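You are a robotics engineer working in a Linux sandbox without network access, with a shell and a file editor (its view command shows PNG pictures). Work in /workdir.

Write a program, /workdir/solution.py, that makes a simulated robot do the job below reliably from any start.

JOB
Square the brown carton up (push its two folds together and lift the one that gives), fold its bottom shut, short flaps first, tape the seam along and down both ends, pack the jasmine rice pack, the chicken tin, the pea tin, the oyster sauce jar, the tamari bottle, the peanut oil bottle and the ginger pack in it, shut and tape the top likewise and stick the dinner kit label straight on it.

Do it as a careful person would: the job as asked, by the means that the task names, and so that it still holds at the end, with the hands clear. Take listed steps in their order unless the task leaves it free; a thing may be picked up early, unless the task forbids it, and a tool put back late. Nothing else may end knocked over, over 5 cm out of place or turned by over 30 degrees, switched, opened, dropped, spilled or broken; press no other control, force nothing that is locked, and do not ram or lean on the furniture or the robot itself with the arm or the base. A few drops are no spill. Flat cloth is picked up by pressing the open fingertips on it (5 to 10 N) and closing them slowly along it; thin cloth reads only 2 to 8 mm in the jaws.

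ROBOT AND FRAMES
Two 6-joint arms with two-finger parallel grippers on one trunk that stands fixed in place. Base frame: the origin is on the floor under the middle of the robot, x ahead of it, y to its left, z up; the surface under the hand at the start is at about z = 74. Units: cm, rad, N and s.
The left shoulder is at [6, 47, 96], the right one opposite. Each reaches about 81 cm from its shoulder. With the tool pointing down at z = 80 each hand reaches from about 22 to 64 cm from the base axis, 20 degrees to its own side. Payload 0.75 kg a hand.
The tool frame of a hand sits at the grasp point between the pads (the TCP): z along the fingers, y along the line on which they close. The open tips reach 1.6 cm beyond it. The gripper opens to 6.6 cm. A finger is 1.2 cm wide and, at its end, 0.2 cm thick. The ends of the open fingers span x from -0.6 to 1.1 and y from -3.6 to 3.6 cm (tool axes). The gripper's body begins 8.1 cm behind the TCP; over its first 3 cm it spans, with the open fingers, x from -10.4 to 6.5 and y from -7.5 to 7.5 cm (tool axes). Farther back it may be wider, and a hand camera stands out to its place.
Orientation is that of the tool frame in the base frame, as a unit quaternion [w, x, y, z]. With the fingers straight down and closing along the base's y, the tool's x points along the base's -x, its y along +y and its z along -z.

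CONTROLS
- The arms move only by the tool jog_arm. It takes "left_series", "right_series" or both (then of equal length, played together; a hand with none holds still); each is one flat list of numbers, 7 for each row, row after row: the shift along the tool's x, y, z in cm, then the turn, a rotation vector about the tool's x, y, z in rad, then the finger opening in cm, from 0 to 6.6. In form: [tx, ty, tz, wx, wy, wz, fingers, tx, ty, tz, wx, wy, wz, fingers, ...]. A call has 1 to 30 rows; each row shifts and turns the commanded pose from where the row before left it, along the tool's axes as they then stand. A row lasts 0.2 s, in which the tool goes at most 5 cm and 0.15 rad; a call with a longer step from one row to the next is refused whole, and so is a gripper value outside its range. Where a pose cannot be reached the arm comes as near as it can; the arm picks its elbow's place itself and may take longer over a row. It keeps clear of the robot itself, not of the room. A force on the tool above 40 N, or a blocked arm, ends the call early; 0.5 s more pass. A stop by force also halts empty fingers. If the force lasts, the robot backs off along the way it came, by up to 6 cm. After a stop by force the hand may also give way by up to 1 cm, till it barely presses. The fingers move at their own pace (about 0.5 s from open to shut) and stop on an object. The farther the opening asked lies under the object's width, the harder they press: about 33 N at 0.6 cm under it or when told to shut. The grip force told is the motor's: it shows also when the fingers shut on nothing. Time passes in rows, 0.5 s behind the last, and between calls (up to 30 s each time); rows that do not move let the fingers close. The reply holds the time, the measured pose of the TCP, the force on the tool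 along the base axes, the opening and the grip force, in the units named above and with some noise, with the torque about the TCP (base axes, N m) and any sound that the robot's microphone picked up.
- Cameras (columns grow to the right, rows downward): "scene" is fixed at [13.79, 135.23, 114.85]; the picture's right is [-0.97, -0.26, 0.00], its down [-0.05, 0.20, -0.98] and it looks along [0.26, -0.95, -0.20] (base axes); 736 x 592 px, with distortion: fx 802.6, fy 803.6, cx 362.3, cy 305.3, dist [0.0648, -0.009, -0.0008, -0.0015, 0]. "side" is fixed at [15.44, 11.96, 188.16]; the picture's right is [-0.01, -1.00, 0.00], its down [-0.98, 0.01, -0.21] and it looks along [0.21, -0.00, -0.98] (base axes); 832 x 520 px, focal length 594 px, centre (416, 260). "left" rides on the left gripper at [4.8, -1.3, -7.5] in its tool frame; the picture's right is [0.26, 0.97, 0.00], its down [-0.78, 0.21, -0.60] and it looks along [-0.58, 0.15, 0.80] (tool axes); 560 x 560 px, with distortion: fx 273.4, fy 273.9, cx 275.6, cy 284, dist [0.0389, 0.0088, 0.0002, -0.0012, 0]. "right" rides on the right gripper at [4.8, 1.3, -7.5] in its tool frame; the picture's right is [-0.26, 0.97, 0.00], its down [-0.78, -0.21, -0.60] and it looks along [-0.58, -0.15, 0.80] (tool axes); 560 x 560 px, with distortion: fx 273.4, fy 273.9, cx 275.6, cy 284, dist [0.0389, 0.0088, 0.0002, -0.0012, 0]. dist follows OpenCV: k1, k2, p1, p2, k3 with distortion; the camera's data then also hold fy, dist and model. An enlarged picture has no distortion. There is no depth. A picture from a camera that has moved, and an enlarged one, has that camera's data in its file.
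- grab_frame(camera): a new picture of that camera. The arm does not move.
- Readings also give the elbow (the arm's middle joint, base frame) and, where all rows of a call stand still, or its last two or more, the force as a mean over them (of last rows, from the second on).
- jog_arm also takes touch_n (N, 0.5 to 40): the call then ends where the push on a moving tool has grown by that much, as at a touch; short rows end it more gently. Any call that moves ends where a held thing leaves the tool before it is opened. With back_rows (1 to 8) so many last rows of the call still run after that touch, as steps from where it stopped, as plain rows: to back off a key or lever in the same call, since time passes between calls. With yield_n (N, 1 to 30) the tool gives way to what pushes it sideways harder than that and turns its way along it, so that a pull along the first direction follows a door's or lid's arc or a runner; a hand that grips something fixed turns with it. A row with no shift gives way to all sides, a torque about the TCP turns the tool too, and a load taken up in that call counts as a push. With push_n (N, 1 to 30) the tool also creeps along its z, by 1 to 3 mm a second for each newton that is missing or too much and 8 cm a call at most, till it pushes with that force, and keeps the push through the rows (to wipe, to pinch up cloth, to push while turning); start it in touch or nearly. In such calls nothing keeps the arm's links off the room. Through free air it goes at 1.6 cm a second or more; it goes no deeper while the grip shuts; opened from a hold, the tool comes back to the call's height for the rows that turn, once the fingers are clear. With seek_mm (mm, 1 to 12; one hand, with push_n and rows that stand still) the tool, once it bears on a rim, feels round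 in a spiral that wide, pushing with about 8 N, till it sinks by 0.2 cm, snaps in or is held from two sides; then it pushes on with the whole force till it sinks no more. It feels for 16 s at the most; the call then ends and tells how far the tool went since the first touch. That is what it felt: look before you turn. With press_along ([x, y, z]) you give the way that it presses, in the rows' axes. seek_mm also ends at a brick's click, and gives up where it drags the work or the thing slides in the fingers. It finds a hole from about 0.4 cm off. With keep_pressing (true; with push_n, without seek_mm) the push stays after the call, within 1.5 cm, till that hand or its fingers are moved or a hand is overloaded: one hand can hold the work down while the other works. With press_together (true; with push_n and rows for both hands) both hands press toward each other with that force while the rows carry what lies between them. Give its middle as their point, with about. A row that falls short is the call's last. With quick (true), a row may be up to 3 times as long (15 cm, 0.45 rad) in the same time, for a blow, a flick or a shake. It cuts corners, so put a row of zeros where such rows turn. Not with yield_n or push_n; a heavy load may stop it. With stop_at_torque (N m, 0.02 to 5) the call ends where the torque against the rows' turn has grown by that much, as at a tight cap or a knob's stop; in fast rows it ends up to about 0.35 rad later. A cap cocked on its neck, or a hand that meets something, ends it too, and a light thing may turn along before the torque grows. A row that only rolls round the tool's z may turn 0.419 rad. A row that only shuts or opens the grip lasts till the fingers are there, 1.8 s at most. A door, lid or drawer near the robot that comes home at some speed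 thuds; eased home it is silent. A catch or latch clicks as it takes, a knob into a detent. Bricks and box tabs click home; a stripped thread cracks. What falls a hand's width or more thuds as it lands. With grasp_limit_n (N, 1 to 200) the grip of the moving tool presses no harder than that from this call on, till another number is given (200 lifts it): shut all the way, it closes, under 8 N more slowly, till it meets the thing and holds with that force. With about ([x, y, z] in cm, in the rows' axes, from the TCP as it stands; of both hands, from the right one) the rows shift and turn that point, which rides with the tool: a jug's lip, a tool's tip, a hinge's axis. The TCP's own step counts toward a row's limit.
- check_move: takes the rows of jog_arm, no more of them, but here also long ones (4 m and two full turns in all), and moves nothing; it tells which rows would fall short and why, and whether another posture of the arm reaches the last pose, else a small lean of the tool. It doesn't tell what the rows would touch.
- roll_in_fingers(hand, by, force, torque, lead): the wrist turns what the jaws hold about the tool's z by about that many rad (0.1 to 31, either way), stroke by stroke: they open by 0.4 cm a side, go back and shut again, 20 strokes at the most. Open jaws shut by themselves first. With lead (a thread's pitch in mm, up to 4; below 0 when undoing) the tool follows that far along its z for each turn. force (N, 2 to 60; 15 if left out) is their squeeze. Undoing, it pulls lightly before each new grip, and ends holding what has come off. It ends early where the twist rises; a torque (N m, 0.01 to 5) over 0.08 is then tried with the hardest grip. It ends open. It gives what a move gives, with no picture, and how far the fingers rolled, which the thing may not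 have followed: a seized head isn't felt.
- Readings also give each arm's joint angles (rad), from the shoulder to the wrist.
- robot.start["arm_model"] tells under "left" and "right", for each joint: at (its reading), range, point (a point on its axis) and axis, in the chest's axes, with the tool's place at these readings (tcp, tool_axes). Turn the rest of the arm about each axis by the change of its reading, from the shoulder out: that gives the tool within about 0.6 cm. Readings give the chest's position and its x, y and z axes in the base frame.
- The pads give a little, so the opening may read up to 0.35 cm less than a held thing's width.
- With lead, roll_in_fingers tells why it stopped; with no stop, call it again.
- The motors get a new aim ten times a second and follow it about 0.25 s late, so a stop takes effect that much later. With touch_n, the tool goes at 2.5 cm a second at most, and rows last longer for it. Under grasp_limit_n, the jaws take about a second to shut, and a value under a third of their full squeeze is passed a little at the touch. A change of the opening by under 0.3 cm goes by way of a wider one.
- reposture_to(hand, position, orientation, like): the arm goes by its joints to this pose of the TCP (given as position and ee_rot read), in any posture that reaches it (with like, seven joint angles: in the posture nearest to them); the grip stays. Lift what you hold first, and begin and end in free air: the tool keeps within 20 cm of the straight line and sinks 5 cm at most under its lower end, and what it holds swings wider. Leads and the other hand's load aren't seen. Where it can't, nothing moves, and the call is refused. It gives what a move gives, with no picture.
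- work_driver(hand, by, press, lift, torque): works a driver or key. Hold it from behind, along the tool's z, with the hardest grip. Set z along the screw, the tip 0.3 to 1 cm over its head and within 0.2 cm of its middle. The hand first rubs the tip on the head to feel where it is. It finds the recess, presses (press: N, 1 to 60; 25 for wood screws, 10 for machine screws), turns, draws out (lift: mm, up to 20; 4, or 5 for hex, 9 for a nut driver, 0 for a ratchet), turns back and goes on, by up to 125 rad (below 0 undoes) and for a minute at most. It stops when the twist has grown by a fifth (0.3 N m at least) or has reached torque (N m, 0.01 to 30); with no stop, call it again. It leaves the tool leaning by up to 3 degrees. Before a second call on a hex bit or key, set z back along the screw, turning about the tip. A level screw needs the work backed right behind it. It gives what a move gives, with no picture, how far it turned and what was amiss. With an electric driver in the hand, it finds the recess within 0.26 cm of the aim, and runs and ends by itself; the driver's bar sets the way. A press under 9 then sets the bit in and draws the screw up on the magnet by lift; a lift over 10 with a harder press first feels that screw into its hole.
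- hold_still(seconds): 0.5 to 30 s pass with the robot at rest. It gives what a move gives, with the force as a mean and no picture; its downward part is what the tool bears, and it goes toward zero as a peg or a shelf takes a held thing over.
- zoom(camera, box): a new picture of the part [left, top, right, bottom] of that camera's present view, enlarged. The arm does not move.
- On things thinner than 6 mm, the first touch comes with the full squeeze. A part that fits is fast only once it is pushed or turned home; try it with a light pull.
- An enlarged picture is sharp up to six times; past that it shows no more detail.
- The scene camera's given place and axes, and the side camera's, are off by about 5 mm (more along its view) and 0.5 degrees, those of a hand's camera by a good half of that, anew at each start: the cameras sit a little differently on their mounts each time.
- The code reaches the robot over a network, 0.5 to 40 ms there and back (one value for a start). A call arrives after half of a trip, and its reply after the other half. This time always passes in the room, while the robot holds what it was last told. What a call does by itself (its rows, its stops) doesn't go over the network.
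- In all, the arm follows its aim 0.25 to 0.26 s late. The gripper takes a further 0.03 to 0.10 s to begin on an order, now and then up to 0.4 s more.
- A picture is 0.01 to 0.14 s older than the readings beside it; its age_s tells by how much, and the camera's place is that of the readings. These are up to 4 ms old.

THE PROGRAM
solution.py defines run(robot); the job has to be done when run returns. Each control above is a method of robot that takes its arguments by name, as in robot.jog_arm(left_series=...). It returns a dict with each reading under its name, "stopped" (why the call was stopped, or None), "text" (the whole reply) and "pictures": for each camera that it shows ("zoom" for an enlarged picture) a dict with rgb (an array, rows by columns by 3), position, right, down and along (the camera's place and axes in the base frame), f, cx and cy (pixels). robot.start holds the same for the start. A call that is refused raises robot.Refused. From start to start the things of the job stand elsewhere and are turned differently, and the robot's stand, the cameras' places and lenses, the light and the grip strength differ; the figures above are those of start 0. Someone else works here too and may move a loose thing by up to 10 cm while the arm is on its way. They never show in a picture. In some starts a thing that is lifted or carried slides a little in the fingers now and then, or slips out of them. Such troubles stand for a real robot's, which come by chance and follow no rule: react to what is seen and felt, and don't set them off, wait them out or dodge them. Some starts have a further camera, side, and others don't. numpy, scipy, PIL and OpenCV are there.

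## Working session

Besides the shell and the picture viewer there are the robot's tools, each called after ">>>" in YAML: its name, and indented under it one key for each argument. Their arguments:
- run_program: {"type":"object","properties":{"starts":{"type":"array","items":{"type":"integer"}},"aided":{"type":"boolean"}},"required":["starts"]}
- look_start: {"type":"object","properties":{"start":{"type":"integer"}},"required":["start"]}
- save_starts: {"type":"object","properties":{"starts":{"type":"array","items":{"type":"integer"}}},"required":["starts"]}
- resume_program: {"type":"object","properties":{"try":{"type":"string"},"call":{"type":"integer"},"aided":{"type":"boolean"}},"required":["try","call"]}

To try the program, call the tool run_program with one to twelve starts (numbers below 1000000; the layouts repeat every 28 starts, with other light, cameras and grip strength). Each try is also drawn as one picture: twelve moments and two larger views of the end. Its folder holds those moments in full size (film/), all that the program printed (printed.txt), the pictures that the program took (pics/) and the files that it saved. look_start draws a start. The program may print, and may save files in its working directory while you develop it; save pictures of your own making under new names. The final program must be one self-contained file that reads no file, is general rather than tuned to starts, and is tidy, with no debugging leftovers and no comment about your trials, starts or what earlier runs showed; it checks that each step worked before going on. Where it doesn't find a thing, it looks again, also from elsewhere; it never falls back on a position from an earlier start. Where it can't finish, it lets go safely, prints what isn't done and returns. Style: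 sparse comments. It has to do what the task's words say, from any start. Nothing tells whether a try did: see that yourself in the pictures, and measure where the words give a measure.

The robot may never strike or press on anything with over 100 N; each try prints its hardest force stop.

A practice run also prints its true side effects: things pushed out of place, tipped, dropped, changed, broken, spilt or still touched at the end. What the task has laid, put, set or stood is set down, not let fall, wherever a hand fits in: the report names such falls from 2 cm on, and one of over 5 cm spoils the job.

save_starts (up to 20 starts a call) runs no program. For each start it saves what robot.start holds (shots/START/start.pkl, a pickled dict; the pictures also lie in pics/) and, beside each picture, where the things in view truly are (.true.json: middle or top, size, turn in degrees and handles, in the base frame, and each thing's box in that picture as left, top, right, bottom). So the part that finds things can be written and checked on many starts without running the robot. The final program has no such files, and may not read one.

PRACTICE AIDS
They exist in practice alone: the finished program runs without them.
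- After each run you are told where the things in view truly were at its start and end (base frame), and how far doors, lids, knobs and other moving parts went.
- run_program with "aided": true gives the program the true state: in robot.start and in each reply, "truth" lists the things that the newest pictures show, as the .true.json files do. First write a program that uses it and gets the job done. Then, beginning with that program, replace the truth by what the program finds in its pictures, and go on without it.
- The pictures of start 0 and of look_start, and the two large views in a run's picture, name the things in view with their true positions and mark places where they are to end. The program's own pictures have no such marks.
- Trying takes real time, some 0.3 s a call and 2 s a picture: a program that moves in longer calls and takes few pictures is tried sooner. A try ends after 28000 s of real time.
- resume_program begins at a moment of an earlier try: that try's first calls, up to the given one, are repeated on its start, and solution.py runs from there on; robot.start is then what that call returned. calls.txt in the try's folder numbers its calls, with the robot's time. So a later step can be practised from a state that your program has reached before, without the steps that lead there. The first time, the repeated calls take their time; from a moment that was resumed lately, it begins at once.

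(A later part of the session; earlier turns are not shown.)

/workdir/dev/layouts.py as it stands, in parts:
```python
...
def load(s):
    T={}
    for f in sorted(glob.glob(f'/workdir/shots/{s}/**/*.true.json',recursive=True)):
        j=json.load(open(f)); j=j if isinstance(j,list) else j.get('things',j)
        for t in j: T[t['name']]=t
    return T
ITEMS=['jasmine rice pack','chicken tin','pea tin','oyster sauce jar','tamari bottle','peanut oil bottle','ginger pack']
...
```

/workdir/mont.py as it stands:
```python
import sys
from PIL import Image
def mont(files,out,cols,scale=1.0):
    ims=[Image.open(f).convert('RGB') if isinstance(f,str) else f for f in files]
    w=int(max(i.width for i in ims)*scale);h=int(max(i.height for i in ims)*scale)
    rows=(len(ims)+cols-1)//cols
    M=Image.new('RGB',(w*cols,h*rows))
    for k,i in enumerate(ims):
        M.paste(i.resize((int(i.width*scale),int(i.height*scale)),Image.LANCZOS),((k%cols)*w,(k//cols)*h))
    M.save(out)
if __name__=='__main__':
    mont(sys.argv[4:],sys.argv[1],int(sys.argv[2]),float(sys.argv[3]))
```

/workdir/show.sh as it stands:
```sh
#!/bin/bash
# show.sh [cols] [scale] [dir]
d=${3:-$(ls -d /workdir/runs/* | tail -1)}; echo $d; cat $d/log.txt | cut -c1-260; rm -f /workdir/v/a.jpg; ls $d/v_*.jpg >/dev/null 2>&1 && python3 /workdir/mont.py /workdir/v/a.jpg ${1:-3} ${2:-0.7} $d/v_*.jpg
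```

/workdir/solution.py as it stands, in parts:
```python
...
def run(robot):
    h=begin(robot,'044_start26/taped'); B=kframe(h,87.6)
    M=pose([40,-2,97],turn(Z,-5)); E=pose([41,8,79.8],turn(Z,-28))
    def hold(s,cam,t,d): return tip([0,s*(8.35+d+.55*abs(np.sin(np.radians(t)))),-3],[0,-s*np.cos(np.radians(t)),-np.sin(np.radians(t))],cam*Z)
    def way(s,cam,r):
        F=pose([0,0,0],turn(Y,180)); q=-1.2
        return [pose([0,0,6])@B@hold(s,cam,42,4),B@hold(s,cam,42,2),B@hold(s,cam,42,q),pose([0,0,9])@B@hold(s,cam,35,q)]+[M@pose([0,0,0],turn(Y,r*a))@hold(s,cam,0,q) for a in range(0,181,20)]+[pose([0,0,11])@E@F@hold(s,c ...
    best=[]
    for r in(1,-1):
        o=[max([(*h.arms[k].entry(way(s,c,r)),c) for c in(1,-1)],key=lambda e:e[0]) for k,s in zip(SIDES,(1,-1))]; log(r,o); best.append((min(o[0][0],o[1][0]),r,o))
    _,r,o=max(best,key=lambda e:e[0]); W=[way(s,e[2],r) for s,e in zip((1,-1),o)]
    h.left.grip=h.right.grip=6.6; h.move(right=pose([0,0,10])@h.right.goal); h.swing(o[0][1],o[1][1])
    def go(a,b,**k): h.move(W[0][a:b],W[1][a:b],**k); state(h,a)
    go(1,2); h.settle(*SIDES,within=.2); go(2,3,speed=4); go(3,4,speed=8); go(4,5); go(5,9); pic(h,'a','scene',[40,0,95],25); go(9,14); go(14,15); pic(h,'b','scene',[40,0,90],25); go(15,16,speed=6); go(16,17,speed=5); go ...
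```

```bash
cd /workdir; sed -i 's/M=pose(\[40,-2,97\],turn(Z,-5)); E=pose(\[41,8,79.8\],turn(Z,-28))/M=pose([41,-1,97],turn(Z,-5)); E=pose([41,10,79.8],turn(Z,-10))/' solution.py; python3 dev/dry.py; cat runs/044_start26/solution.py; cat runs/041_start26/solution.py
```

```text
1 [(np.float64(0.3225626770646166), array([-0.5,  0.8,  1.1, -0.9,  1.3,  1.7]), -1), (np.float64(0.3884301538712056), array([ 0.5,  0.1,  2.3,  1.3,  0.5, -1.9]), -1)]
-1 [(np.float64(0.3225626770646166), array([-0.5,  0.8,  1.1,  2.3, -1.3, -1.5]), -1), (np.float64(0.5465996695323683), array([0.5, 0.1, 2.3, 1.4, 0.5, 1.3]), 1)]
dry ok
import sys; sys.path.insert(0,'/workdir/dev')
from devutil import *
def run(robot):
    h=begin(robot,'041_start26/wall'); K=kframe(h); GT=h.mem['GT']; h.right.weight=3.5; h.right.weight_at=apply(inv(GT),[3,0,0]); h.right.trim*=0
    def P(x,z,a): return K@pose([x,0,z],np.column_stack([-Z,X,-Y])@turn(Z,a))@pose([-14.1,5,0])@GT
    def go(*A):
        for a in A:
            h.move(right=P(*a),speed=4); t=truth(h).get('red tape gun') if h.robot.n else None
            G=inv(K)@h.right.at@inv(GT); log(h.robot.n,a,'roller',apply(G,[14.1,-5,0]),'tq %.2f'%(K[:3,1]@h.reply['right_wrist_torque']),'gap',h.right.gap,h.right.force)
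    go((14,-4,-5),(9.3,-4,-7),(9.3,-1,-5),(11,.8,0),(10.7,1.7,0),(10.3,.6,0),(6,.6,0),(0,.6,0))
    h.move([pose([0,0,3])@h.left.goal,pose([0,14,5])@h.left.goal]); go((-5,.6,5))
    H=K@tip([3,5.5,-.9],lean(45,.5*X-Y),Y-.5*X); h.swing(pose([2,5,3])@H); h.move([pose([0,0,3])@H,H],speed=6); state(h); mark(h,'side')
    go((-10.8,.6,5),(-13.5,1,10),(-14.5,0,65),(-14,-1.7,65),(-11.6,-1.7,68),(-11.6,-3.5,68),(-11.6,-6,68)); mark(h,'down')
    go((-12.5,-6,50),(-12.5,-6,40),(-12.7,-6,30),(-16,-5,30),(-17,3,20))
    h.move(right=pose([5,-20,6])@h.right.goal); GT=gunfit(h,GT)
    G=pose([46.25,-34,76.9],turn(Z,5)); G0=pose([-4.5,-1.7,0.3],aim(-Z,X))
    h.swing(right=pose([4,0,25])@G@G0@pose([0,0,0],turn(Z,15))); h.move(right=pose([4,0,11])@G@G0,speed=8); h.right.weight=1; h.move(right=G@G0,speed=8); h.right.weight=0; h.grip(right=4.5); h.move(right=pose([0,0,12])@G@G0)
    h.move([pose([0,0,3])@h.left.goal,pose([0,12,5])@h.left.goal]); state(h); mark(h,'taped')
    h.swing(view('left',apply(K,[-11,0,-3]),18,[.5,-1,-.9],-Z),view('right',apply(K,[11,0,-3]),20,[-.1,1,-.5],-Z)); pic(h,'far','right',apply(K,[11,0,-3]),10)
    pic(h,'near','left',apply(K,[-11,0,-3]),10); mark(h,'looked')
import sys; sys.path.insert(0,'/workdir/dev')
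from devutil import *
def run(robot):
    h=begin(robot,'040_start26/turned'); K=kframe(h)
    G=pose([46.25,-34.0,76.9],turn(Z,5)); G0=pose([-4.5,-1.7,0.3],aim(-Z,X))
    K2=pose([42,-8,93.2],turn(Z,-36)); h.move([blend(K,K2,t)@inv(K)@h.left.goal for t in np.linspace(0,1,6)[1:]],speed=5); state(h); K=kframe(h); log(K); mark(h,'turned')
    h.swing(right=pose([0,0,22])@G@G0); h.move(right=G@G0,speed=10); h.settle('right',within=.2); h.grip(right=0); h.move(right=pose([4,0,25])@G@G0@pose([0,0,0],turn(Z,15)),speed=8)
    GT=inv(pose([0,0,0],turn(Y,-56))@inv(G0)); GT=gunfit(h,GT); pic(h,'a','right'); mark(h,'gun'); log(h.right.q)
    def P(x,z,a): return K@pose([x,0,z],np.column_stack([-Z,X,-Y])@turn(Z,a))@pose([-14.1,5,0])@GT
    h.swing(right=pose([-3,-14,0])@P(14,-3,3)); GT=gunfit(h,GT); h.move(right=P(14,-3,3)); h.settle('right',within=.3); GT=gunfit(h,GT); pic(h,'b','right'); h.mem['GT']=GT; mark(h,'wall')
    for a in((12.6,-3,3),(11.6,-3,3),(10.6,-3,3),(10.6,-1,5),(10.6,1.3,5),(10,2,5),(6,1,5),(0,1,5)):
        h.move(right=P(*a),speed=4); state(h,a); gunstate(h,GT)
        if a[0]>7: pic(h,str(a),'scene',apply(K,[12,0,0]),7)
    mark(h,'mid')
```

>>> resume_program:
  try: "044_start26"
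  call: 177
  aided: true

```text
start 26: the program ran to its end; ended at 382 s after 21 calls; force stops 0; side effects: none; picture: runs/045_start26/film.png
truly, at the start (base frame, cm): brown carton middle [44.7, 8.0, 74.2], turned -90.0 degrees; jasmine rice pack middle [31.3, 38.6, 78.4], turned 162.0 degrees; brown carton inside top [39.7, 8.0, 82.3], turned -90.0 degrees; chicken tin middle [53.1, 30.5, 77.0], turned 168.0 degrees; pea tin middle [63.1, 13.4, 77.7], turned 106.0 degrees; oyster sauce jar middle [35.6, 47.8, 77.3], turned -118.0 degrees; tamari bottle middle [61.1, 44.0, 78.5], turned 158.0 degrees; peanut oil bottle middle [52.9, 22.9, 78.0], turned 94.0 degrees; ginger pack middle [38.9, 40.2, 77.0], turned 29.0 degrees; dinner kit label middle [66.7, -31.0, 81.5], turned -90.0 degrees; brown carton back bottom flap middle [35.1, -8.0, 75.1], turned to 0.0 degrees (shut 90.0, open 0.0); brown carton front bottom flap middle [35.1, 8.0, 74.2], turned to 0.0 degrees (shut 90.0, open 0.0); brown carton left bottom flap middle [35.5, 11.0, 74.8], turned to 0.0 degrees (shut 90.0, open 0.0); brown carton back wall middle [44.7, -8.0, 75.1], turned to 178.0 degrees (shut 90.0, open 0.0); brown carton left wall middle [44.7, 11.0, 74.8], turned to 2.0 degrees (shut 90.0, open 0.0); brown carton back top flap middle [54.3, -8.0, 75.1], turned to 0.0 degrees (shut 90.0, open 0.0)
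truly, at the end (base frame, cm): brown carton middle [42.4, 18.1, 79.7], turned -10.0 degrees; jasmine rice pack middle [31.3, 38.6, 78.4], turned 162.0 degrees; brown carton inside top [41.0, 10.0, 74.8], turned -10.0 degrees; chicken tin middle [53.1, 30.5, 77.0], turned 168.0 degrees; pea tin middle [63.1, 13.4, 77.7], turned 106.0 degrees; oyster sauce jar middle [35.6, 47.8, 77.3], turned -118.0 degrees; tamari bottle middle [61.1, 44.0, 78.5], turned 158.0 degrees; peanut oil bottle middle [52.9, 22.9, 78.0], turned 94.0 degrees; ginger pack middle [38.9, 40.2, 77.0], turned 29.0 degrees; dinner kit label middle [66.7, -31.0, 81.5], turned -90.0 degrees; brown carton back top flap middle [40.2, 1.8, 89.4], turned to -1.2 degrees (shut 90.0, open 0.0); brown carton front top flap middle [42.4, 18.0, 89.4], turned to 1.1 degrees (shut 90.0, open 0.0); brown carton back wall middle [40.2, 1.8, 79.8], turned to 92.4 degrees (shut 90.0, open 0.0); brown carton left top flap middle [30.2, 11.9, 89.0], turned to -1.1 degrees (shut 90.0, open 0.0); brown carton right top flap middle [52.3, 8.1, 89.0], turned to 0.3 degrees (shut 90.0, open 0.0); brown carton back bottom flap middle [40.9, 5.8, 74.2], turned to 90.0 degrees (shut 90.0, open 0.0)
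truly, parts that move: brown carton back bottom flap turns from 90 (shut) to 0 (open) degrees: 0 at the start, 0 to 90.3 on the way, 90 at the end; brown carton front bottom flap turns from 90 (shut) to 0 (open) degrees: 0 at the start, 0 to 90.3 on the way, 90.2 at the end; brown carton left bottom flap turns from 90 (shut) to 0 (open) degrees: 0 at the start, 0 to 90 on the way, 90 at the end; brown carton back wall turns from 90 (shut) to 0 (open) degrees: 178 at the start, 92.4 to 178 on the way, 92.4 at the end; brown carton left wall turns from 90 (shut) to 0 (open) degrees: 2 at the start, 2 to 87.6 on the way, 87.6 at the end; brown carton back top flap turns from 90 (shut) to 0 (open) degrees: 0 at the start, -2.7 to 0.1 on the way, -1.2 at the end; brown carton right bottom flap turns from 90 (shut) to 0 (open) degrees: 94.6 at the start, 91.3 to 94.6 on the way, 91.3 at the end; brown carton right wall turns from 90 (shut) to 0 (open) degrees: 87.6 at the start, 87.6 to 87.6 on the way, 87.6 at the end
```

```bash
cd /workdir; ./show.sh 3 0.7
```

```text
/workdir/runs/045_start26
1 [(np.float64(0.3228112525595185), array([-0.5,  0.8,  1.1, -0.9,  1.3,  1.7]), -1), (np.float64(0.3884301538712056), array([ 0.5,  0.1,  2.3,  1.3,  0.5, -1.8]), -1)]
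-1 [(np.float64(0.3228112525595185), array([-0.5,  0.8,  1.1,  2.3, -1.3, -1.5]), -1), (np.float64(0.5465996695323683), array([0.5, 0.1, 2.3, 1.4, 0.5, 1.3]), 1)]
180 1 S=87.6 bb=90 fb=90 ft=1 rb=94 ton[45.8, 0.7, 87.6] y159 t90 | l e[-0.2  0.1 -0.3] F[ 4 -2  2] g6.6 | r e[-0.2  0.1 -0.5] F[-7 -5  3] g6.58
186 2 S=87.6 bb=90 bt=-3 fb=90 ft=3 rb=94 ton[46.6, 1.1, 87.6] y158 t90 | l e[1.6 1.5 0.8] F[-9 23  6] g6.6 | r e[ 0.6 -0.7  1.1] F[-15 -21   9] g6.58
187 3 S=87.6 bb=90 bt=-1 fb=90 ft=1 rb=94 ton[46.2, 1.1, 94.9] y158 t89 | l e[ 1.2  1.4 -1. ] F[ 1  9 -6] g6.6 | r e[ 0.2 -0.7 -0.2] F[-3 -8 -6] g6.58
188 4 S=87.6 bb=90 bt=-1 fb=90 ft=1 rb=94 ton[42.6, 7.3, 95.3] y175 t89 | l e[ 0.9  1.5 -0.9] F[ 9 14 -4] g6.56 | r e[ 0.6 -1.  -0.5] F[-10 -20   4] g6.58
189 5 S=87.6 bb=90 bt=-1 fb=90 ft=1 rb=93 ton[42.4, 7.2, 96.3] y174 t90 | l e[ 1.4  1.4 -0.6] F[ 9 14 -7] g6.56 | r e[ 1.  -1.1 -0.7] F[  8 -14  -6] g6.58
191 9 S=87.6 bb=90 bt=-1 fb=90 ft=1 rb=91 ton[43.0, 6.9, 97.3] y-7 t87 | l e[ 1.3  1.3 -0.4] F[-10  21   2] g6.6 | r e[ 1.  -1.3 -0.6] F[-10 -22   1] g6.58
192 14 S=87.6 bb=90 bt=-1 fb=90 ft=1 rb=91 ton[42.9, 18.1, 90.4] y-10 t85 | l e[ 0.8  1.5 -0.9] F[ 2 14 -6] g6.6 | r e[ 0.9 -1.  -0.4] F[-11 -24   0] g6.58
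194 15 S=87.6 bb=90 bt=-1 fb=90 ft=1 lb=90 ton[42.9, 18.3, 80.2] y-10 t90 | l e[ 0.5  1.5 -0.5] F[ 3 14  5] g6.6 | r e[ 0.6 -1.1 -0.9] F[-10 -23   4] g6.6
195 16 S=87.6 bb=90 bt=-1 fb=90 ft=1 lb=90 ton[42.4, 18.1, 79.7] y-10 t90 | l e[-0.6  0.1 -0.7] F[ 7 -3 -4] g6.6 | r e[-0.3 -0.1 -0.6] F[ 7  8 -5] g6.6
196 17 S=87.6 bb=90 bt=-1 ft=1 lt=-1 ton[42.4, 18.1, 79.7] y-10 t90 | l e[-0.1  0.1 -0. ] F[-2  0 -5] g6.6 | r e[-0.4 -0.1 -0.6] F[ 5  5 -4] g6.6
## mark flipped call 198
```

View /workdir/v/a.jpg

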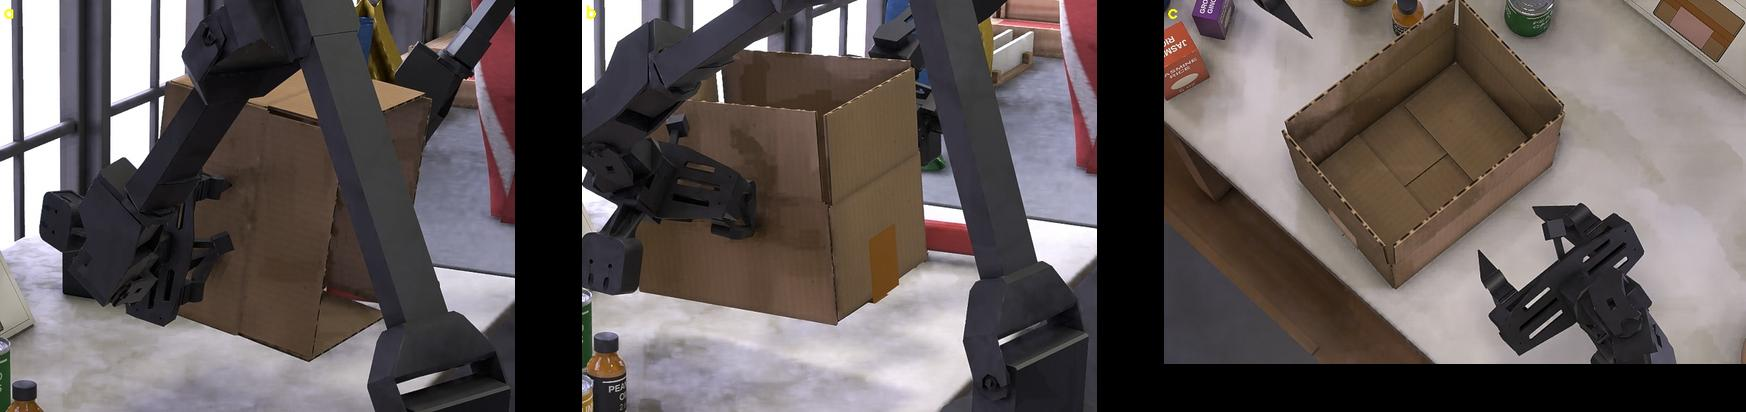

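```bash
cd /workdir; for r in 017 029 030 032 033 034 035 036; do echo "== $r"; tail -n +3 runs/${r}_start26/solution.py; done
```

```text
== 017
def run(robot):
    h=begin(robot,'016_start26/sq'); F=pose([44.7,8,74]); hA,hC=.38,.75
    def P(s,y,z,t=20):
        R=aim(lean(t,-s*Y),-s*Y); T=F@pose([0,y,z],R); return T@pose([-.8,0,-1.6])
    def go(a,sq,tl,tr=20):
        c,s=np.cos(np.radians(a)),np.sin(np.radians(a))
        h.move(P(1,11-sq,1.1*np.sin(np.radians(tl)),tl),P(-1,-11-16*c+sq,hC-.56+16*s,tr),speed=4); state(h,a)
    for a,sq,tl in((20,1.5,20),(35,1,20),(50,.7,22),(65,.5,26),(80,.4,32),(90,.3,35)): go(a,sq,tl)
    pic(h,'90','scene',F[:3,3]+[0,0,8],25); pic(h,'90','side',F[:3,3],30)
    mark(h,'up')
    h.move(right=P(-1,-14,16)); state(h); h.move(right=P(-1,-22,18)); state(h); h.move(right=P(-1,-30,22)); state(h)
    mark(h,'free'); state(h)
    g=vec(52,-31,77)
    for n,p,r in(('top',g+[-3,0,22],-Y),('l',g+[2,17,12],X),('r',g+[-4,-17,12],X)):
        try: h.swing(right=campose('right',p,g,r if n!='l' else -X)); pic(h,n,'right',g,12)
        except Trouble as e: log(e)
    state(h)
== 029
def run(robot):
    h=begin(robot,'017_start26/free'); F=cframe(h); th=shear(h)[0]
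    h.move(pose([0,3,0])@h.left.goal,speed=4); h.left.grip=h.right.grip=4.5; h.move(pose([-3,5,25])@h.left.goal,pose([-8,0,8])@h.right.goal)
    W=F@pose([0,11,.32],turn(X,180-th))
    WT=tip([-11.3,10,-.16],turn(Z,-45)@X,-Y); back=pose([0,0,-6])
    h.swing(right=pose([0,0,5])@W@WT@back); h.move(right=[W@WT@back,W@WT],speed=8); h.grip(right=0); state(h); mark(h,'grip')
    E=pose([52,4,87.7],np.column_stack([-Z,-Y,-X]))
    h.move(right=pose([0,0,14])@W@WT); log(h.right.q,h.right.relaxed(E@WT))
    h.swing(right=pose([-2,0,6])@E@WT); state(h); h.move(right=E@WT,speed=6); state(h); pic(h,'t','scene',[45,3,88],25)
    mark(h,'stood'); log(truth(h).get('brown carton right bottom flap')); th=shear(h)[0]
    def L(a): return tip([52-22*np.sin(np.radians(a))-.16,4-9-22*np.cos(np.radians(a)),98.6],lean(30,-Y),Y)
    h.swing(pose([0,4,7])@L(th)); h.move(L(th),speed=8); h.grip(left=0); state(h); pic(h,'both','side',[45,-5,95],25); mark(h,'both')
    now=[th]
    def go(a):
        A=np.linspace(now[0],a,int(abs(a-now[0])/8)+2)[1:]; now[0]=a; S=lambda a:pose([-3*np.clip((a-38)/50,0,1),-10*(a-38)/130,0])
        h.move([S(a)@L(a) for a in A],[S(a)@E@WT for a in A],speed=12); state(h,a)
    for a,b in((130,65),(150,75),(168,88)):
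        go(a); pic(h,str(a),'side',[45,0,95],25); go(b); h.grip(left=6.6); state(h,'rest'); mark(h,f'r{a}'); h.grip(left=0)
== 030
def run(robot):
    h=begin(robot,'029_start26/stood'); th=shear(h)[0]
    WT=tip([-11.3,10,-.16],turn(Z,-45)@X,-Y)
    E=pose([52,4,88.2],np.column_stack([-Z,-Y,-X]))
    def L(a): return tip([52-22*np.sin(np.radians(a))-.16,4-6-22*np.cos(np.radians(a)),99.3],lean(45,-Y),Y)
    S=lambda a:pose([-3,7-10*(a-47)/120,0])
    h.move(right=S(th)@E@WT); state(h); th=shear(h)[0]
    h.swing(S(th)@L(th)@pose([0,0,-7])); h.move(S(th)@L(th),speed=8); h.grip(left=0); state(h); pic(h,'both','side',[45,-5,95],25); mark(h,'both')
    now=[th]
    def go(a):
        A=np.linspace(now[0],a,int(abs(a-now[0])/8)+2)[1:]; now[0]=a
        h.move([S(a)@L(a) for a in A],[S(a)@E@WT for a in A],speed=12); state(h,a)
    for a,b in((130,65),(150,75),(168,88)):
        go(a); pic(h,str(a),'side',[45,0,95],25); go(b); h.grip(left=6.6); state(h,'rest'); mark(h,f'r{a}'); h.grip(left=0)
== 032
def run(robot):
    h=begin(robot,'030_start26/r168')
    h.move(h.left.goal@pose([0,0,-6]),speed=8); h.note(h.robot.hold_still(seconds=20)); state(h,'free')
    h.move(right=pose([5,0,0])@h.right.goal,speed=6); h.move(right=pose([0,0,-.4])@h.right.goal,speed=6); state(h); mark(h,'sq')
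    P=np.array(truth(h)['brown carton right bottom flap']['pivot']); log(P)
    def L(a,r=5,off=.5):
        a=np.radians(a); return tip(P+[r*np.sin(a)-off*np.cos(a),-3,r*np.cos(a)+off*np.sin(a)],lean(20,-Y),Y)
    h.left.grip=0; h.move([pose([-1.5,0,6])@L(0),pose([-1.5,0,0])@L(0)])
    now=0
    for a in(45,90,110,135):
        h.move([L(b) for b in np.linspace(now,a,8)],speed=8); state(h,a); now=a*.6
        h.move(pose([0,0,7])@L(a*.8,3),speed=8); state(h,'rest'); h.note(h.robot.hold_still(seconds=5)); state(h,'5s')
    pic(h,'e','side',[45,0,95],25); mark(h,'near')
== 033
def run(robot):
    h=begin(robot,'032_start26/near')
    P=np.array(truth(h)['brown carton right bottom flap']['pivot']); log(P)
    def L(x,z): return tip(P+[x,-3,z],lean(20,-Y),Y)
    h.move([L(4,2),L(4,-3.2)],speed=8); state(h); h.note(h.robot.hold_still(seconds=25)); state(h)
    h.move(L(4,4),speed=8); state(h,'rest')
    h.left.grip=6.6; h.move([L(1,4),L(1,-3.5)],speed=8); state(h)
    for g in(4.5,3,1.5):
        h.left.grip=g; h.move(L(min(1,g/2-.3),-3.5),speed=2,grasp_limit_n=12); h.note(h.robot.hold_still(seconds=1)); state(h,g)
    h.left.grip=6.6; h.move(L(1,-3.5),speed=2,grasp_limit_n=200); h.move(L(1,4),speed=8); state(h,'rest'); mark(h,'near')
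== 034
def run(robot):
    h=begin(robot,'033_start26/near')
    C=vec(42.7,-.9,92.8)
    h.left.grip=4.5
    LP=tip(C+[-5,8.1,6.5],lean(10,X),X)
    h.move(pose([0,4,12])@h.left.goal); h.swing(pose([0,0,6])@LP); h.move(LP,speed=8); h.grip(left=0); state(h)
    h.move(pose([0,.6,0])@LP); state(h)
    h.grip(right=4); h.move(right=h.right.goal@pose([0,0,-6])); h.right.grip=6.6
    def R(x,z): return tip(C+[11.2-x+3.3,3,z],lean(20,Y+X),-Y)
    h.right.grip=0
    def R0(x,z,l=20): return tip(C+[11.2-x,3,z],lean(l,Y+.8*X),-Y)
    h.swing(right=R0(-2,11,40)); h.move(right=[R0(-2,6.5,35),R0(1,6.5,35),R0(4,4,30),R0(4.5,0,25),R0(3.5,-3.3,20),R0(2.2,-3.8,20)],speed=6); state(h)
    h.note(h.robot.hold_still(seconds=10)); state(h)
    h.move(right=[R0(4,-2),R0(5,4,30),R0(7,12,40)],speed=8); state(h,'rest'); pic(h,'a','side',[45,0,95],25); mark(h,'short')
    def RL(a,r=6,off=.4):
        b=np.radians(a); return tip(C+[3,-8.2+r*np.sin(b)-off*np.cos(b),.4+r*np.cos(b)+off*np.sin(b)],lean(35,Y),Y)
    h.swing(right=pose([0,-2,6])@RL(0)); h.move(right=pose([0,-2,0])@RL(0)); h.move(right=[RL(a) for a in range(0,93,13)],speed=6); state(h); pic(h,'b','side',[45,0,95],25)
    def LL(a,r=6,off=.4):
        b=np.radians(a); return tip(C+[-5,8.2-r*np.sin(b)+off*np.cos(b),.4+r*np.cos(b)+off*np.sin(b)],lean(35,-Y),-Y)
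    h.grip(left=4); h.move(pose([0,0,6])@LP); h.left.grip=0; h.swing(pose([0,3,6])@LL(0)); h.move(pose([0,2,0])@LL(0),RL(91,4.5)); state(h); mark(h,'one')
    h.move([LL(a,5) for a in range(0,93,13)],speed=6); state(h); pic(h,'c','side',[45,0,95],25); pic(h,'c','scene',[45,0,90],25); mark(h,'long')
== 035
def run(robot):
    h=begin(robot,'033_start26/near')
    C=vec(42.7,-.9,92.8)
    h.left.grip=4.5
    LP=tip(C+[-5,8.1,6.5],lean(10,X),X)
    h.move(pose([0,4,12])@h.left.goal); h.swing(pose([0,0,6])@LP); h.move(LP,speed=8); h.grip(left=0); state(h)
    h.move(pose([0,.6,0])@LP); state(h)
    h.grip(right=4); h.move(right=h.right.goal@pose([0,0,-6])); h.right.grip=6.6
    h.move(right=pose([-4,-10,4])@h.right.goal); LP=pose([-4,-4.6,0])@LP; h.move([pose([0,0,1])@h.left.goal,pose([0,0,1])@LP,LP],speed=6); C=C+[-4,-4.6,0]; state(h); mark(h,'held')
    def R(x,z): return tip(C+[11.2-x+3.3,3,z],lean(20,Y+X),-Y)
    h.right.grip=0
    def R0(x,z,l=20): return tip(C+[11.2-x,3,z],lean(l,Y+.8*X),-Y)
    h.swing(right=R0(-2,11,40)); h.move(right=[R0(-2,6.5,35),R0(1,6.5,35),R0(4,4,30),R0(4.5,0,25),R0(3.5,-3.3,20),R0(2.2,-3.8,20)],speed=6); state(h)
    h.note(h.robot.hold_still(seconds=10)); state(h)
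    h.move(right=[R0(4,-2),R0(5,4,30),R0(7,12,40)],speed=8); state(h,'rest'); pic(h,'a','side',[45,0,95],25); mark(h,'short')
    def RL(a,r=6,off=.4):
        b=np.radians(a); return tip(C+[3,-8.2+r*np.sin(b)-off*np.cos(b),.4+r*np.cos(b)+off*np.sin(b)],lean(35,Y),Y)
    h.swing(right=pose([0,-2,6])@RL(0)); h.move(right=pose([0,-2,0])@RL(0)); h.move(right=[RL(a) for a in range(0,93,13)],speed=6); state(h); pic(h,'b','side',[45,0,95],25)
    def LL(a,r=6,off=.4):
        b=np.radians(a); return tip(C+[-5,8.2-r*np.sin(b)+off*np.cos(b),.4+r*np.cos(b)+off*np.sin(b)],lean(35,-Y),-Y)
    h.grip(left=4); h.move(pose([0,0,6])@LP); h.left.grip=0; h.swing(pose([0,3,6])@LL(0)); h.move(pose([0,2,0])@LL(0),RL(91,4.5)); state(h); mark(h,'one')
    h.move([LL(a,5) for a in range(0,93,13)],speed=6); state(h); pic(h,'c','side',[45,0,95],25); pic(h,'c','scene',[45,0,90],25); mark(h,'long')
== 036
def run(robot):
    h=begin(robot,'035_start26/short'); C=vec(38.6,-5.5,93.2)
    h.move(right=pose([2,-10,0])@h.right.goal); h.grip(left=4); h.move(pose([0,0,5])@h.left.goal)
    def L(s,a,r=6,off=.5):
        b=np.radians(a); return tip(C+[0,s*(8.2-r*np.sin(b)+off*np.cos(b)),r*np.cos(b)+off*np.sin(b)],lean(40,-s*Y),-s*Y)
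    h.left.grip=h.right.grip=6.6
    h.swing(*[pose([0,2*s,6])@L(s,0) for s in(1,-1)]); h.move(*[pose([0,2*s,0])@L(s,0) for s in(1,-1)])
    h.move(*[[L(s,a,6-a/90) for a in range(0,93,13)] for s in(1,-1)],speed=6); state(h); pic(h,'a','side',[40,-5,95],25); mark(h,'long')
    H=tip(C+[-7,0,.3],lean(40,X-Y),Y-X)
    h.move(pose([-3,12,9])@L(1,90,5)); h.swing(pose([0,12,9])@H); h.move(right=pose([5,0,0])@h.right.goal); h.move([pose([0,2.5,7])@H,pose([0,1.5,3])@H,H],speed=10); state(h)
    G=pose([46.1,-33.6,76.9],turn(Z,10)); G0=pose([-5,-1.7,0.5],aim(-Z,-X))
    h.right.grip=4.5; h.move(right=pose([0,-15,8])@h.right.goal); state(h)
    h.swing(right=pose([0,0,22])@G@G0); h.move(right=G@G0,speed=10); h.settle('right',within=.2); h.grip(right=0); h.move(right=pose([0,0,25])@G@G0,speed=10)
    GT=inv(pose([-1.2,.4,-3.65],turn(Y,43.5)))@G0; gunstate(h,GT); mark(h,'gun')
    def P(x,z,a): return pose(C+[x,0,z],np.column_stack([-Z,X,-Y])@turn(Z,a))@pose([-14.1,5,0])@GT
    h.swing(right=pose([0,-14,0])@P(13.8,-4,6)); h.move(right=P(13.8,-4,6)); h.settle('right',within=.3); state(h); gunstate(h,GT); pic(h,'b','scene',[48,-5,98],16); mark(h,'wall')
    h.move(right=P(12,-4,6),speed=4); state(h); h.move(right=[P(12,0,8),P(11.7,.9,12),P(11,1.1,15)],speed=3); state(h); pic(h,'c','scene',[48,-5,95],10)
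    h.move(right=P(5,1.1,15),speed=3); state(h); pic(h,'d','side',[46,-5,95],12); pic(h,'e','right')
```

```bash
cd /workdir; for r in 035 036; do echo "== $r"; cut -c1-200 runs/${r}_start26/log.txt; done; cat dev/layouts.py
```

```text
== 035
95  S=88.2 bb=-1 rb=95 ton[42.7, 7.5, 87.7] y-178 t90 | l e[ 0.3  0.1 -0.5] F[ 6 -8  2] g0.25 | r e[-0.  -0.1 -0.3] F[1 0 2] g0.25
96  S=89.7 bb=-1 rb=95 ton[42.7, 7.8, 87.6] y-180 t90 | l e[ 0.3 -0.1 -0.5] F[  9 -14   3] g0.25 | r e[-0.  -0.1 -0.3] F[-1  0  2] g0.25
100  S=87.6 bb=-1 fb=-1 rb=95 ton[38.6, 2.6, 88.0] y180 t91 | l e[ 0.1 -0.1 -0.1] F[ 2 -3  4] g0.23 | r e[-0.1 -0.2 -0.5] F[12  4  2] g6.61
## mark held call 101
103  S=88.9 lb=142 lt=-1 rb=95 ton[38.7, 2.7, 87.7] y-180 t90 | l e[ 0.2 -0.  -0.3] F[-2  2 -2] g0.26 | r e[-0.4  0.3  0.6] F[-14 -12   2] g0.01
104  S=89.2 lb=143 lt=-1 rb=95 ton[38.7, 2.7, 87.7] y-179 t90 | l e[ 0.3  0.  -0.5] F[-2  5 -1] g0.26 | r e[-0.2  0.4  0.6] F[-7 -5  2] g0.01
   -- call 105 {'the left wrist leant on something, up to 8 N': ''}
105 rest S=89.3 bb=-1 lb=87 rb=95 ton[38.2, 2.2, 87.7] y180 t90 | l e[-0.3 -0.4 -0.4] F[-3  3 -1] g0.23 | r e[ 0.9 -0.2 -4.6] F[26 22 -4] g0.01
   -- call 107 {'the left wrist leant on something, up to 7 N': ''}
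## mark short call 107
   -- call 108 {'the left wrist leant on something, up to 7 N': ''}
110  S=87.8 bb=81 fb=2 lb=89 rb=95 ton[38.7, 3.1, 87.7] y-178 t90 | l e[ 0.3  0.1 -0.4] F[0 3 0] g0.29 | r e[0.3 0.  0.7] F[ 2 -1  9] g0.01
116  S=87.6 bb=87 fb=2 lb=89 rb=95 ton[38.7, 2.0, 88.3] y-178 t92 | l e[-0.3 -0.2 -0.4] F[ 2 -1  4] g0.02 | r e[0.2 0.3 0.3] F[9 9 3] g0.01
## mark one call 117
118  S=87.6 bb=87 fb=2 lb=89 rb=95 ton[35.0, -2.5, 87.6] y-152 t90 | l e[ 0.1 -0.1  0. ] F[1 0 5] g0.02 | r e[ 0.6 -0.3  0.3] F[10  4  2] g0.01
## mark long call 121
== 036
   -- call 108 {'the left wrist leant on something, up to 7 N': ''}
114  S=87.8 bb=82 fb=77 lb=89 rb=95 ton[38.7, 2.4, 87.6] y179 t90 | l e[ 0.3 -0.3  1.1] F[ 4 -3 11] g6.59 | r e[0.2 0.1 0.6] F[5 3 9] g6.55
## mark long call 116
120  S=91.7 bb=82 fb=85 lb=90 rb=95 ton[41.5, 2.6, 87.6] y-176 t90 | l e[ 0.1 -0.1  0.7] F[-5 13  4] g6.6 | r e[0.2 0.  0.4] F[-9 -7  3] g6.6
121  S=92.3 bb=49 fb=84 rb=95 ton[41.6, 2.4, 87.6] y-175 t90 | l e[ 0.2 -0.3  0.7] F[-3 11  4] g6.6 | r e[-0.3  0.2 -0.9] F[ 3  2 -3] g4.5
     gun c [ 0.2 -0.5 -0.3] yaw -0 pitch 0 tq [-0.09, 0.09, 0.05] roterr [ 0.7  1.5 -0.3]
## mark gun call 127
134  S=87.6 bb=49 fb=84 rb=95 ton[36.2, 5.8, 87.6] y-136 t90 | l e[-0.  -0.6  0.7] F[-1  4  4] g6.6 | r e[ 0.   0.2 -0.5] F[10  5 -2] g2.17
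     gun c [ 0.1 -0.6  0.2] yaw 1 pitch 0 tq [0.0, -0.15, -0.05] roterr [ 0.4 -0.   0.4]
## mark wall call 136
137  S=87.6 bb=49 fb=85 rb=95 ton[36.0, 5.8, 87.6] y-135 t90 | l e[-0.  -0.6  0.7] F[-2  4  5] g6.59 | r e[ 0.5 -0.3 -0.9] F[22  9  3] g2.17
138  S=87.6 bb=49 fb=85 rb=95 ton[35.7, 5.9, 87.6] y-133 t90 | l e[ 0.  -0.6  0.7] F[-2  3  5] g6.59 | r e[ 0.8 -0.3 -1.7] F[19 10  3] g2.17
140  S=87.6 bb=49 fb=85 rb=95 ton[35.7, 5.9, 87.6] y-133 t90 | l e[ 0.  -0.6  0.7] F[-2  4  5] g6.6 | r e[ 1.  -0.4 -1.4] F[16  7  2] g2.24
from kin import *
import json,glob,cv2,pickle
def load(s):
    T={}
    for f in sorted(glob.glob(f'/workdir/shots/{s}/**/*.true.json',recursive=True)):
        j=json.load(open(f)); j=j if isinstance(j,list) else j.get('things',j)
        for t in j: T[t['name']]=t
    return T
ITEMS=['jasmine rice pack','chicken tin','pea tin','oyster sauce jar','tamari bottle','peanut oil bottle','ginger pack']
if __name__=='__main__':
    tiles=[]
    for s in range(28):
        T=load(s); k=2.4; im=np.full((170,290,3),255,np.uint8); px=lambda p:np.int32(np.stack([145-k*np.array(p)[...,1],170-k*(np.array(p)[...,0]-14)],-1))
        for x in range(20,90,10): cv2.line(im,px([x,60]),px([x,-60]),(225,225,225))
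        for y in range(-50,60,10): cv2.line(im,px([14,y]),px([90,y]),(225,225,225) if y else (150,150,150))
        def rect(t,x0,x1,y0,y1,c,dy=0): cv2.polylines(im,[px(apply(pose(t['centre'],turn(Z,t['yaw']+dy)),[[x0,y0,0],[x1,y0,0],[x1,y1,0],[x0,y1,0]]))],True,c)
        rect(T['brown carton'],-13.5,13.5,-27,11,(0,90,160),90)
        if 'red tape gun' in T:
            g=T['red tape gun']; rect(g,-15.3,-2,-2.7,-.7,(0,0,255)); rect(g,-1,9.4,-4,6.3,(0,120,255)); rect(g,12.8,15.3,-6.2,-3.7,(0,0,0))
        rect(T['dinner kit label'],-3.8,3.8,-5.7,5.7,(200,0,200))
        for n in ITEMS:
            if n in T: cv2.circle(im,px(T[n]['centre']),int(k*T[n]['size'][0]/2),(0,140,0))
        st=pickle.load(open(f'/workdir/shots/{s}/start.pkl','rb'))
        cv2.putText(im,str(s)+(' S' if 'side' in st['pictures'] else ''),(3,14),0,.5,(0,0,0)); im[:,-1]=0; im[-1]=0; tiles.append(im)
    cv2.imwrite('../v/a.png',np.vstack([np.hstack(tiles[i:i+7]) for i in range(0,28,7)]))
```

```bash
cd /workdir/dev; python3 layouts.py; python3 - <<'E'
from layouts import *
for s in range(28):
    T=load(s); print(s,' '.join('%s(%d,%d|%d)'%(n[:2],*T[n]['centre'][:2],np.hypot(T[n]['centre'][0]-6,T[n]['centre'][1]-47)) if n in T else '-' for n in ITEMS), 'yaw',[int((T[n]['yaw']-np.degrees(np.arctan2(T[n]['centre'][1]-47,T[n]['centre'][0]-6))+90)%180-90) for n in (ITEMS[0],ITEMS[6]) if n in T])
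print(load(26)[ITEMS[0]],load(26)[ITEMS[4]])
E
```

```text
0 ja(48,43|42) ch(65,17|66) pe(61,39|55) oy(46,30|43) ta(32,35|28) pe(53,33|49) gi(60,28|57) yaw [-32, -84]
1 ja(57,8|64) ch(48,9|56) pe(56,22|55) oy(43,19|46) ta(46,28|44) pe(35,33|32) gi(30,17|38) yaw [75, 35]
2 ja(54,23|54) ch(70,18|69) pe(49,8|57) oy(66,28|63) ta(44,18|48) pe(47,34|43) gi(57,33|52) yaw [-41, 63]
3 ja(32,29|31) ch(34,16|41) pe(44,26|43) oy(61,18|62) ta(55,35|51) pe(43,35|39) gi(53,25|52) yaw [-21, 73]
4 ja(61,50|55) ch(53,29|50) pe(35,29|34) oy(32,40|27) ta(63,40|58) pe(62,27|59) gi(29,46|23) yaw [-46, 35]
5 ja(49,31|46) ch(64,34|60) pe(35,26|36) oy(32,16|40) ta(45,22|46) pe(50,42|44) gi(37,40|32) yaw [59, 34]
6 ja(61,34|56) ch(62,16|64) pe(43,30|41) oy(39,18|44) ta(53,26|51) pe(33,30|31) gi(38,40|33) yaw [-82, 20]
7 ja(41,15|47) ch(48,25|48) pe(52,5|62) oy(55,16|58) ta(44,6|55) pe(59,27|56) gi(31,16|40) yaw [-31, -7]
8 ja(36,42|30) ch(44,22|45) pe(45,31|42) oy(37,31|35) ta(63,31|59) pe(53,31|49) gi(28,30|28) yaw [-42, -21]
9 ja(54,27|51) ch(32,24|34) pe(66,31|62) oy(38,12|47) ta(59,9|65) pe(40,23|42) gi(51,12|57) yaw [-72, 38]
10 ja(62,18|63) ch(58,41|52) pe(43,34|39) oy(31,31|29) ta(50,19|52) pe(65,39|60) gi(44,19|46) yaw [-3, 11]
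11 ja(63,40|57) ch(67,31|62) pe(49,39|44) oy(44,18|48) ta(32,41|27) pe(66,15|68) gi(28,33|26) yaw [50, -45]
12 ja(60,17|61) ch(54,27|51) pe(44,33|40) oy(49,17|52) ta(39,26|39) pe(60,38|55) gi(35,17|41) yaw [-49, 48]
13 ja(57,46|51) ch(32,29|31) pe(54,35|50) oy(41,29|39) ta(41,22|43) pe(37,39|32) gi(57,21|57) yaw [89, 47]
14 ja(42,49|36) ch(71,19|70) pe(69,28|65) oy(72,41|67) ta(54,43|48) pe(60,50|54) gi(36,41|30) yaw [53, -31]
15 ja(65,23|63) ch(35,39|30) pe(48,30|45) oy(40,27|39) ta(46,48|40) pe(58,35|53) gi(32,26|33) yaw [-44, -15]
16 ja(61,-10|80) ch(33,16|41) pe(55,13|59) oy(46,5|58) ta(42,13|49) pe(30,28|31) gi(37,5|52) yaw [-2, -17]
17 ja(68,30|64) ch(47,22|48) pe(36,28|36) oy(47,36|43) ta(54,43|48) pe(34,18|40) gi(66,8|71) yaw [-9, -6]
18 ja(48,23|48) ch(32,34|29) pe(30,16|39) oy(36,24|37) ta(47,31|44) pe(58,31|54) gi(46,12|53) yaw [87, -32]
19 ja(63,23|62) ch(31,24|34) pe(41,21|43) oy(49,20|51) ta(62,32|58) pe(34,41|28) gi(52,33|47) yaw [-21, -55]
20 ja(58,29|55) ch(58,9|64) pe(57,47|51) oy(32,31|30) ta(41,33|38) pe(44,50|38) gi(23,29|25) yaw [65, 50]
21 ja(42,35|38) ch(60,9|66) pe(52,30|49) oy(66,30|62) ta(33,47|27) pe(35,26|36) gi(28,39|23) yaw [-23, 51]
22 ja(55,29|52) ch(60,36|55) pe(41,31|38) oy(30,16|39) ta(31,30|30) pe(47,21|48) gi(30,37|26) yaw [5, -58]
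23 ja(58,27|55) ch(35,26|35) pe(58,18|59) oy(61,5|68) ta(44,14|50) pe(51,10|57) gi(37,7|51) yaw [79, 23]
24 ja(65,10|70) ch(31,22|35) pe(49,39|44) oy(66,38|61) ta(57,27|54) pe(42,20|45) gi(33,42|27) yaw [-5, 13]
25 ja(64,27|61) ch(63,-11|82) pe(38,35|34) oy(65,10|69) ta(49,14|53) pe(45,34|41) gi(29,14|39) yaw [-43, -6]
26 ja(31,38|26) ch(53,30|49) pe(63,13|66) oy(35,47|29) ta(61,44|55) pe(52,22|52) gi(38,40|33) yaw [0, 40]
27 ja(54,20|55) ch(52,28|49) pe(58,37|53) oy(40,26|39) ta(44,16|49) pe(28,26|30) gi(42,33|38) yaw [78, -69]
{'name': 'jasmine rice pack', 'centre': [31.3, 38.6, 78.4], 'size': [5.6, 4.0, 8.8], 'yaw': 162.0, 'tilt': 0, 'foot_top_z': [74.0, 82.8], 'box': [256, 250, 295, 291]} {'name': 'tamari bottle', 'centre': [61.1, 44.0, 78.5], 'size': [4.0, 4.0, 9.0], 'yaw': 158.0, 'tilt': 0, 'foot_top_z': [74.0, 83.0], 'box': [344, 149, 363, 181]}
```

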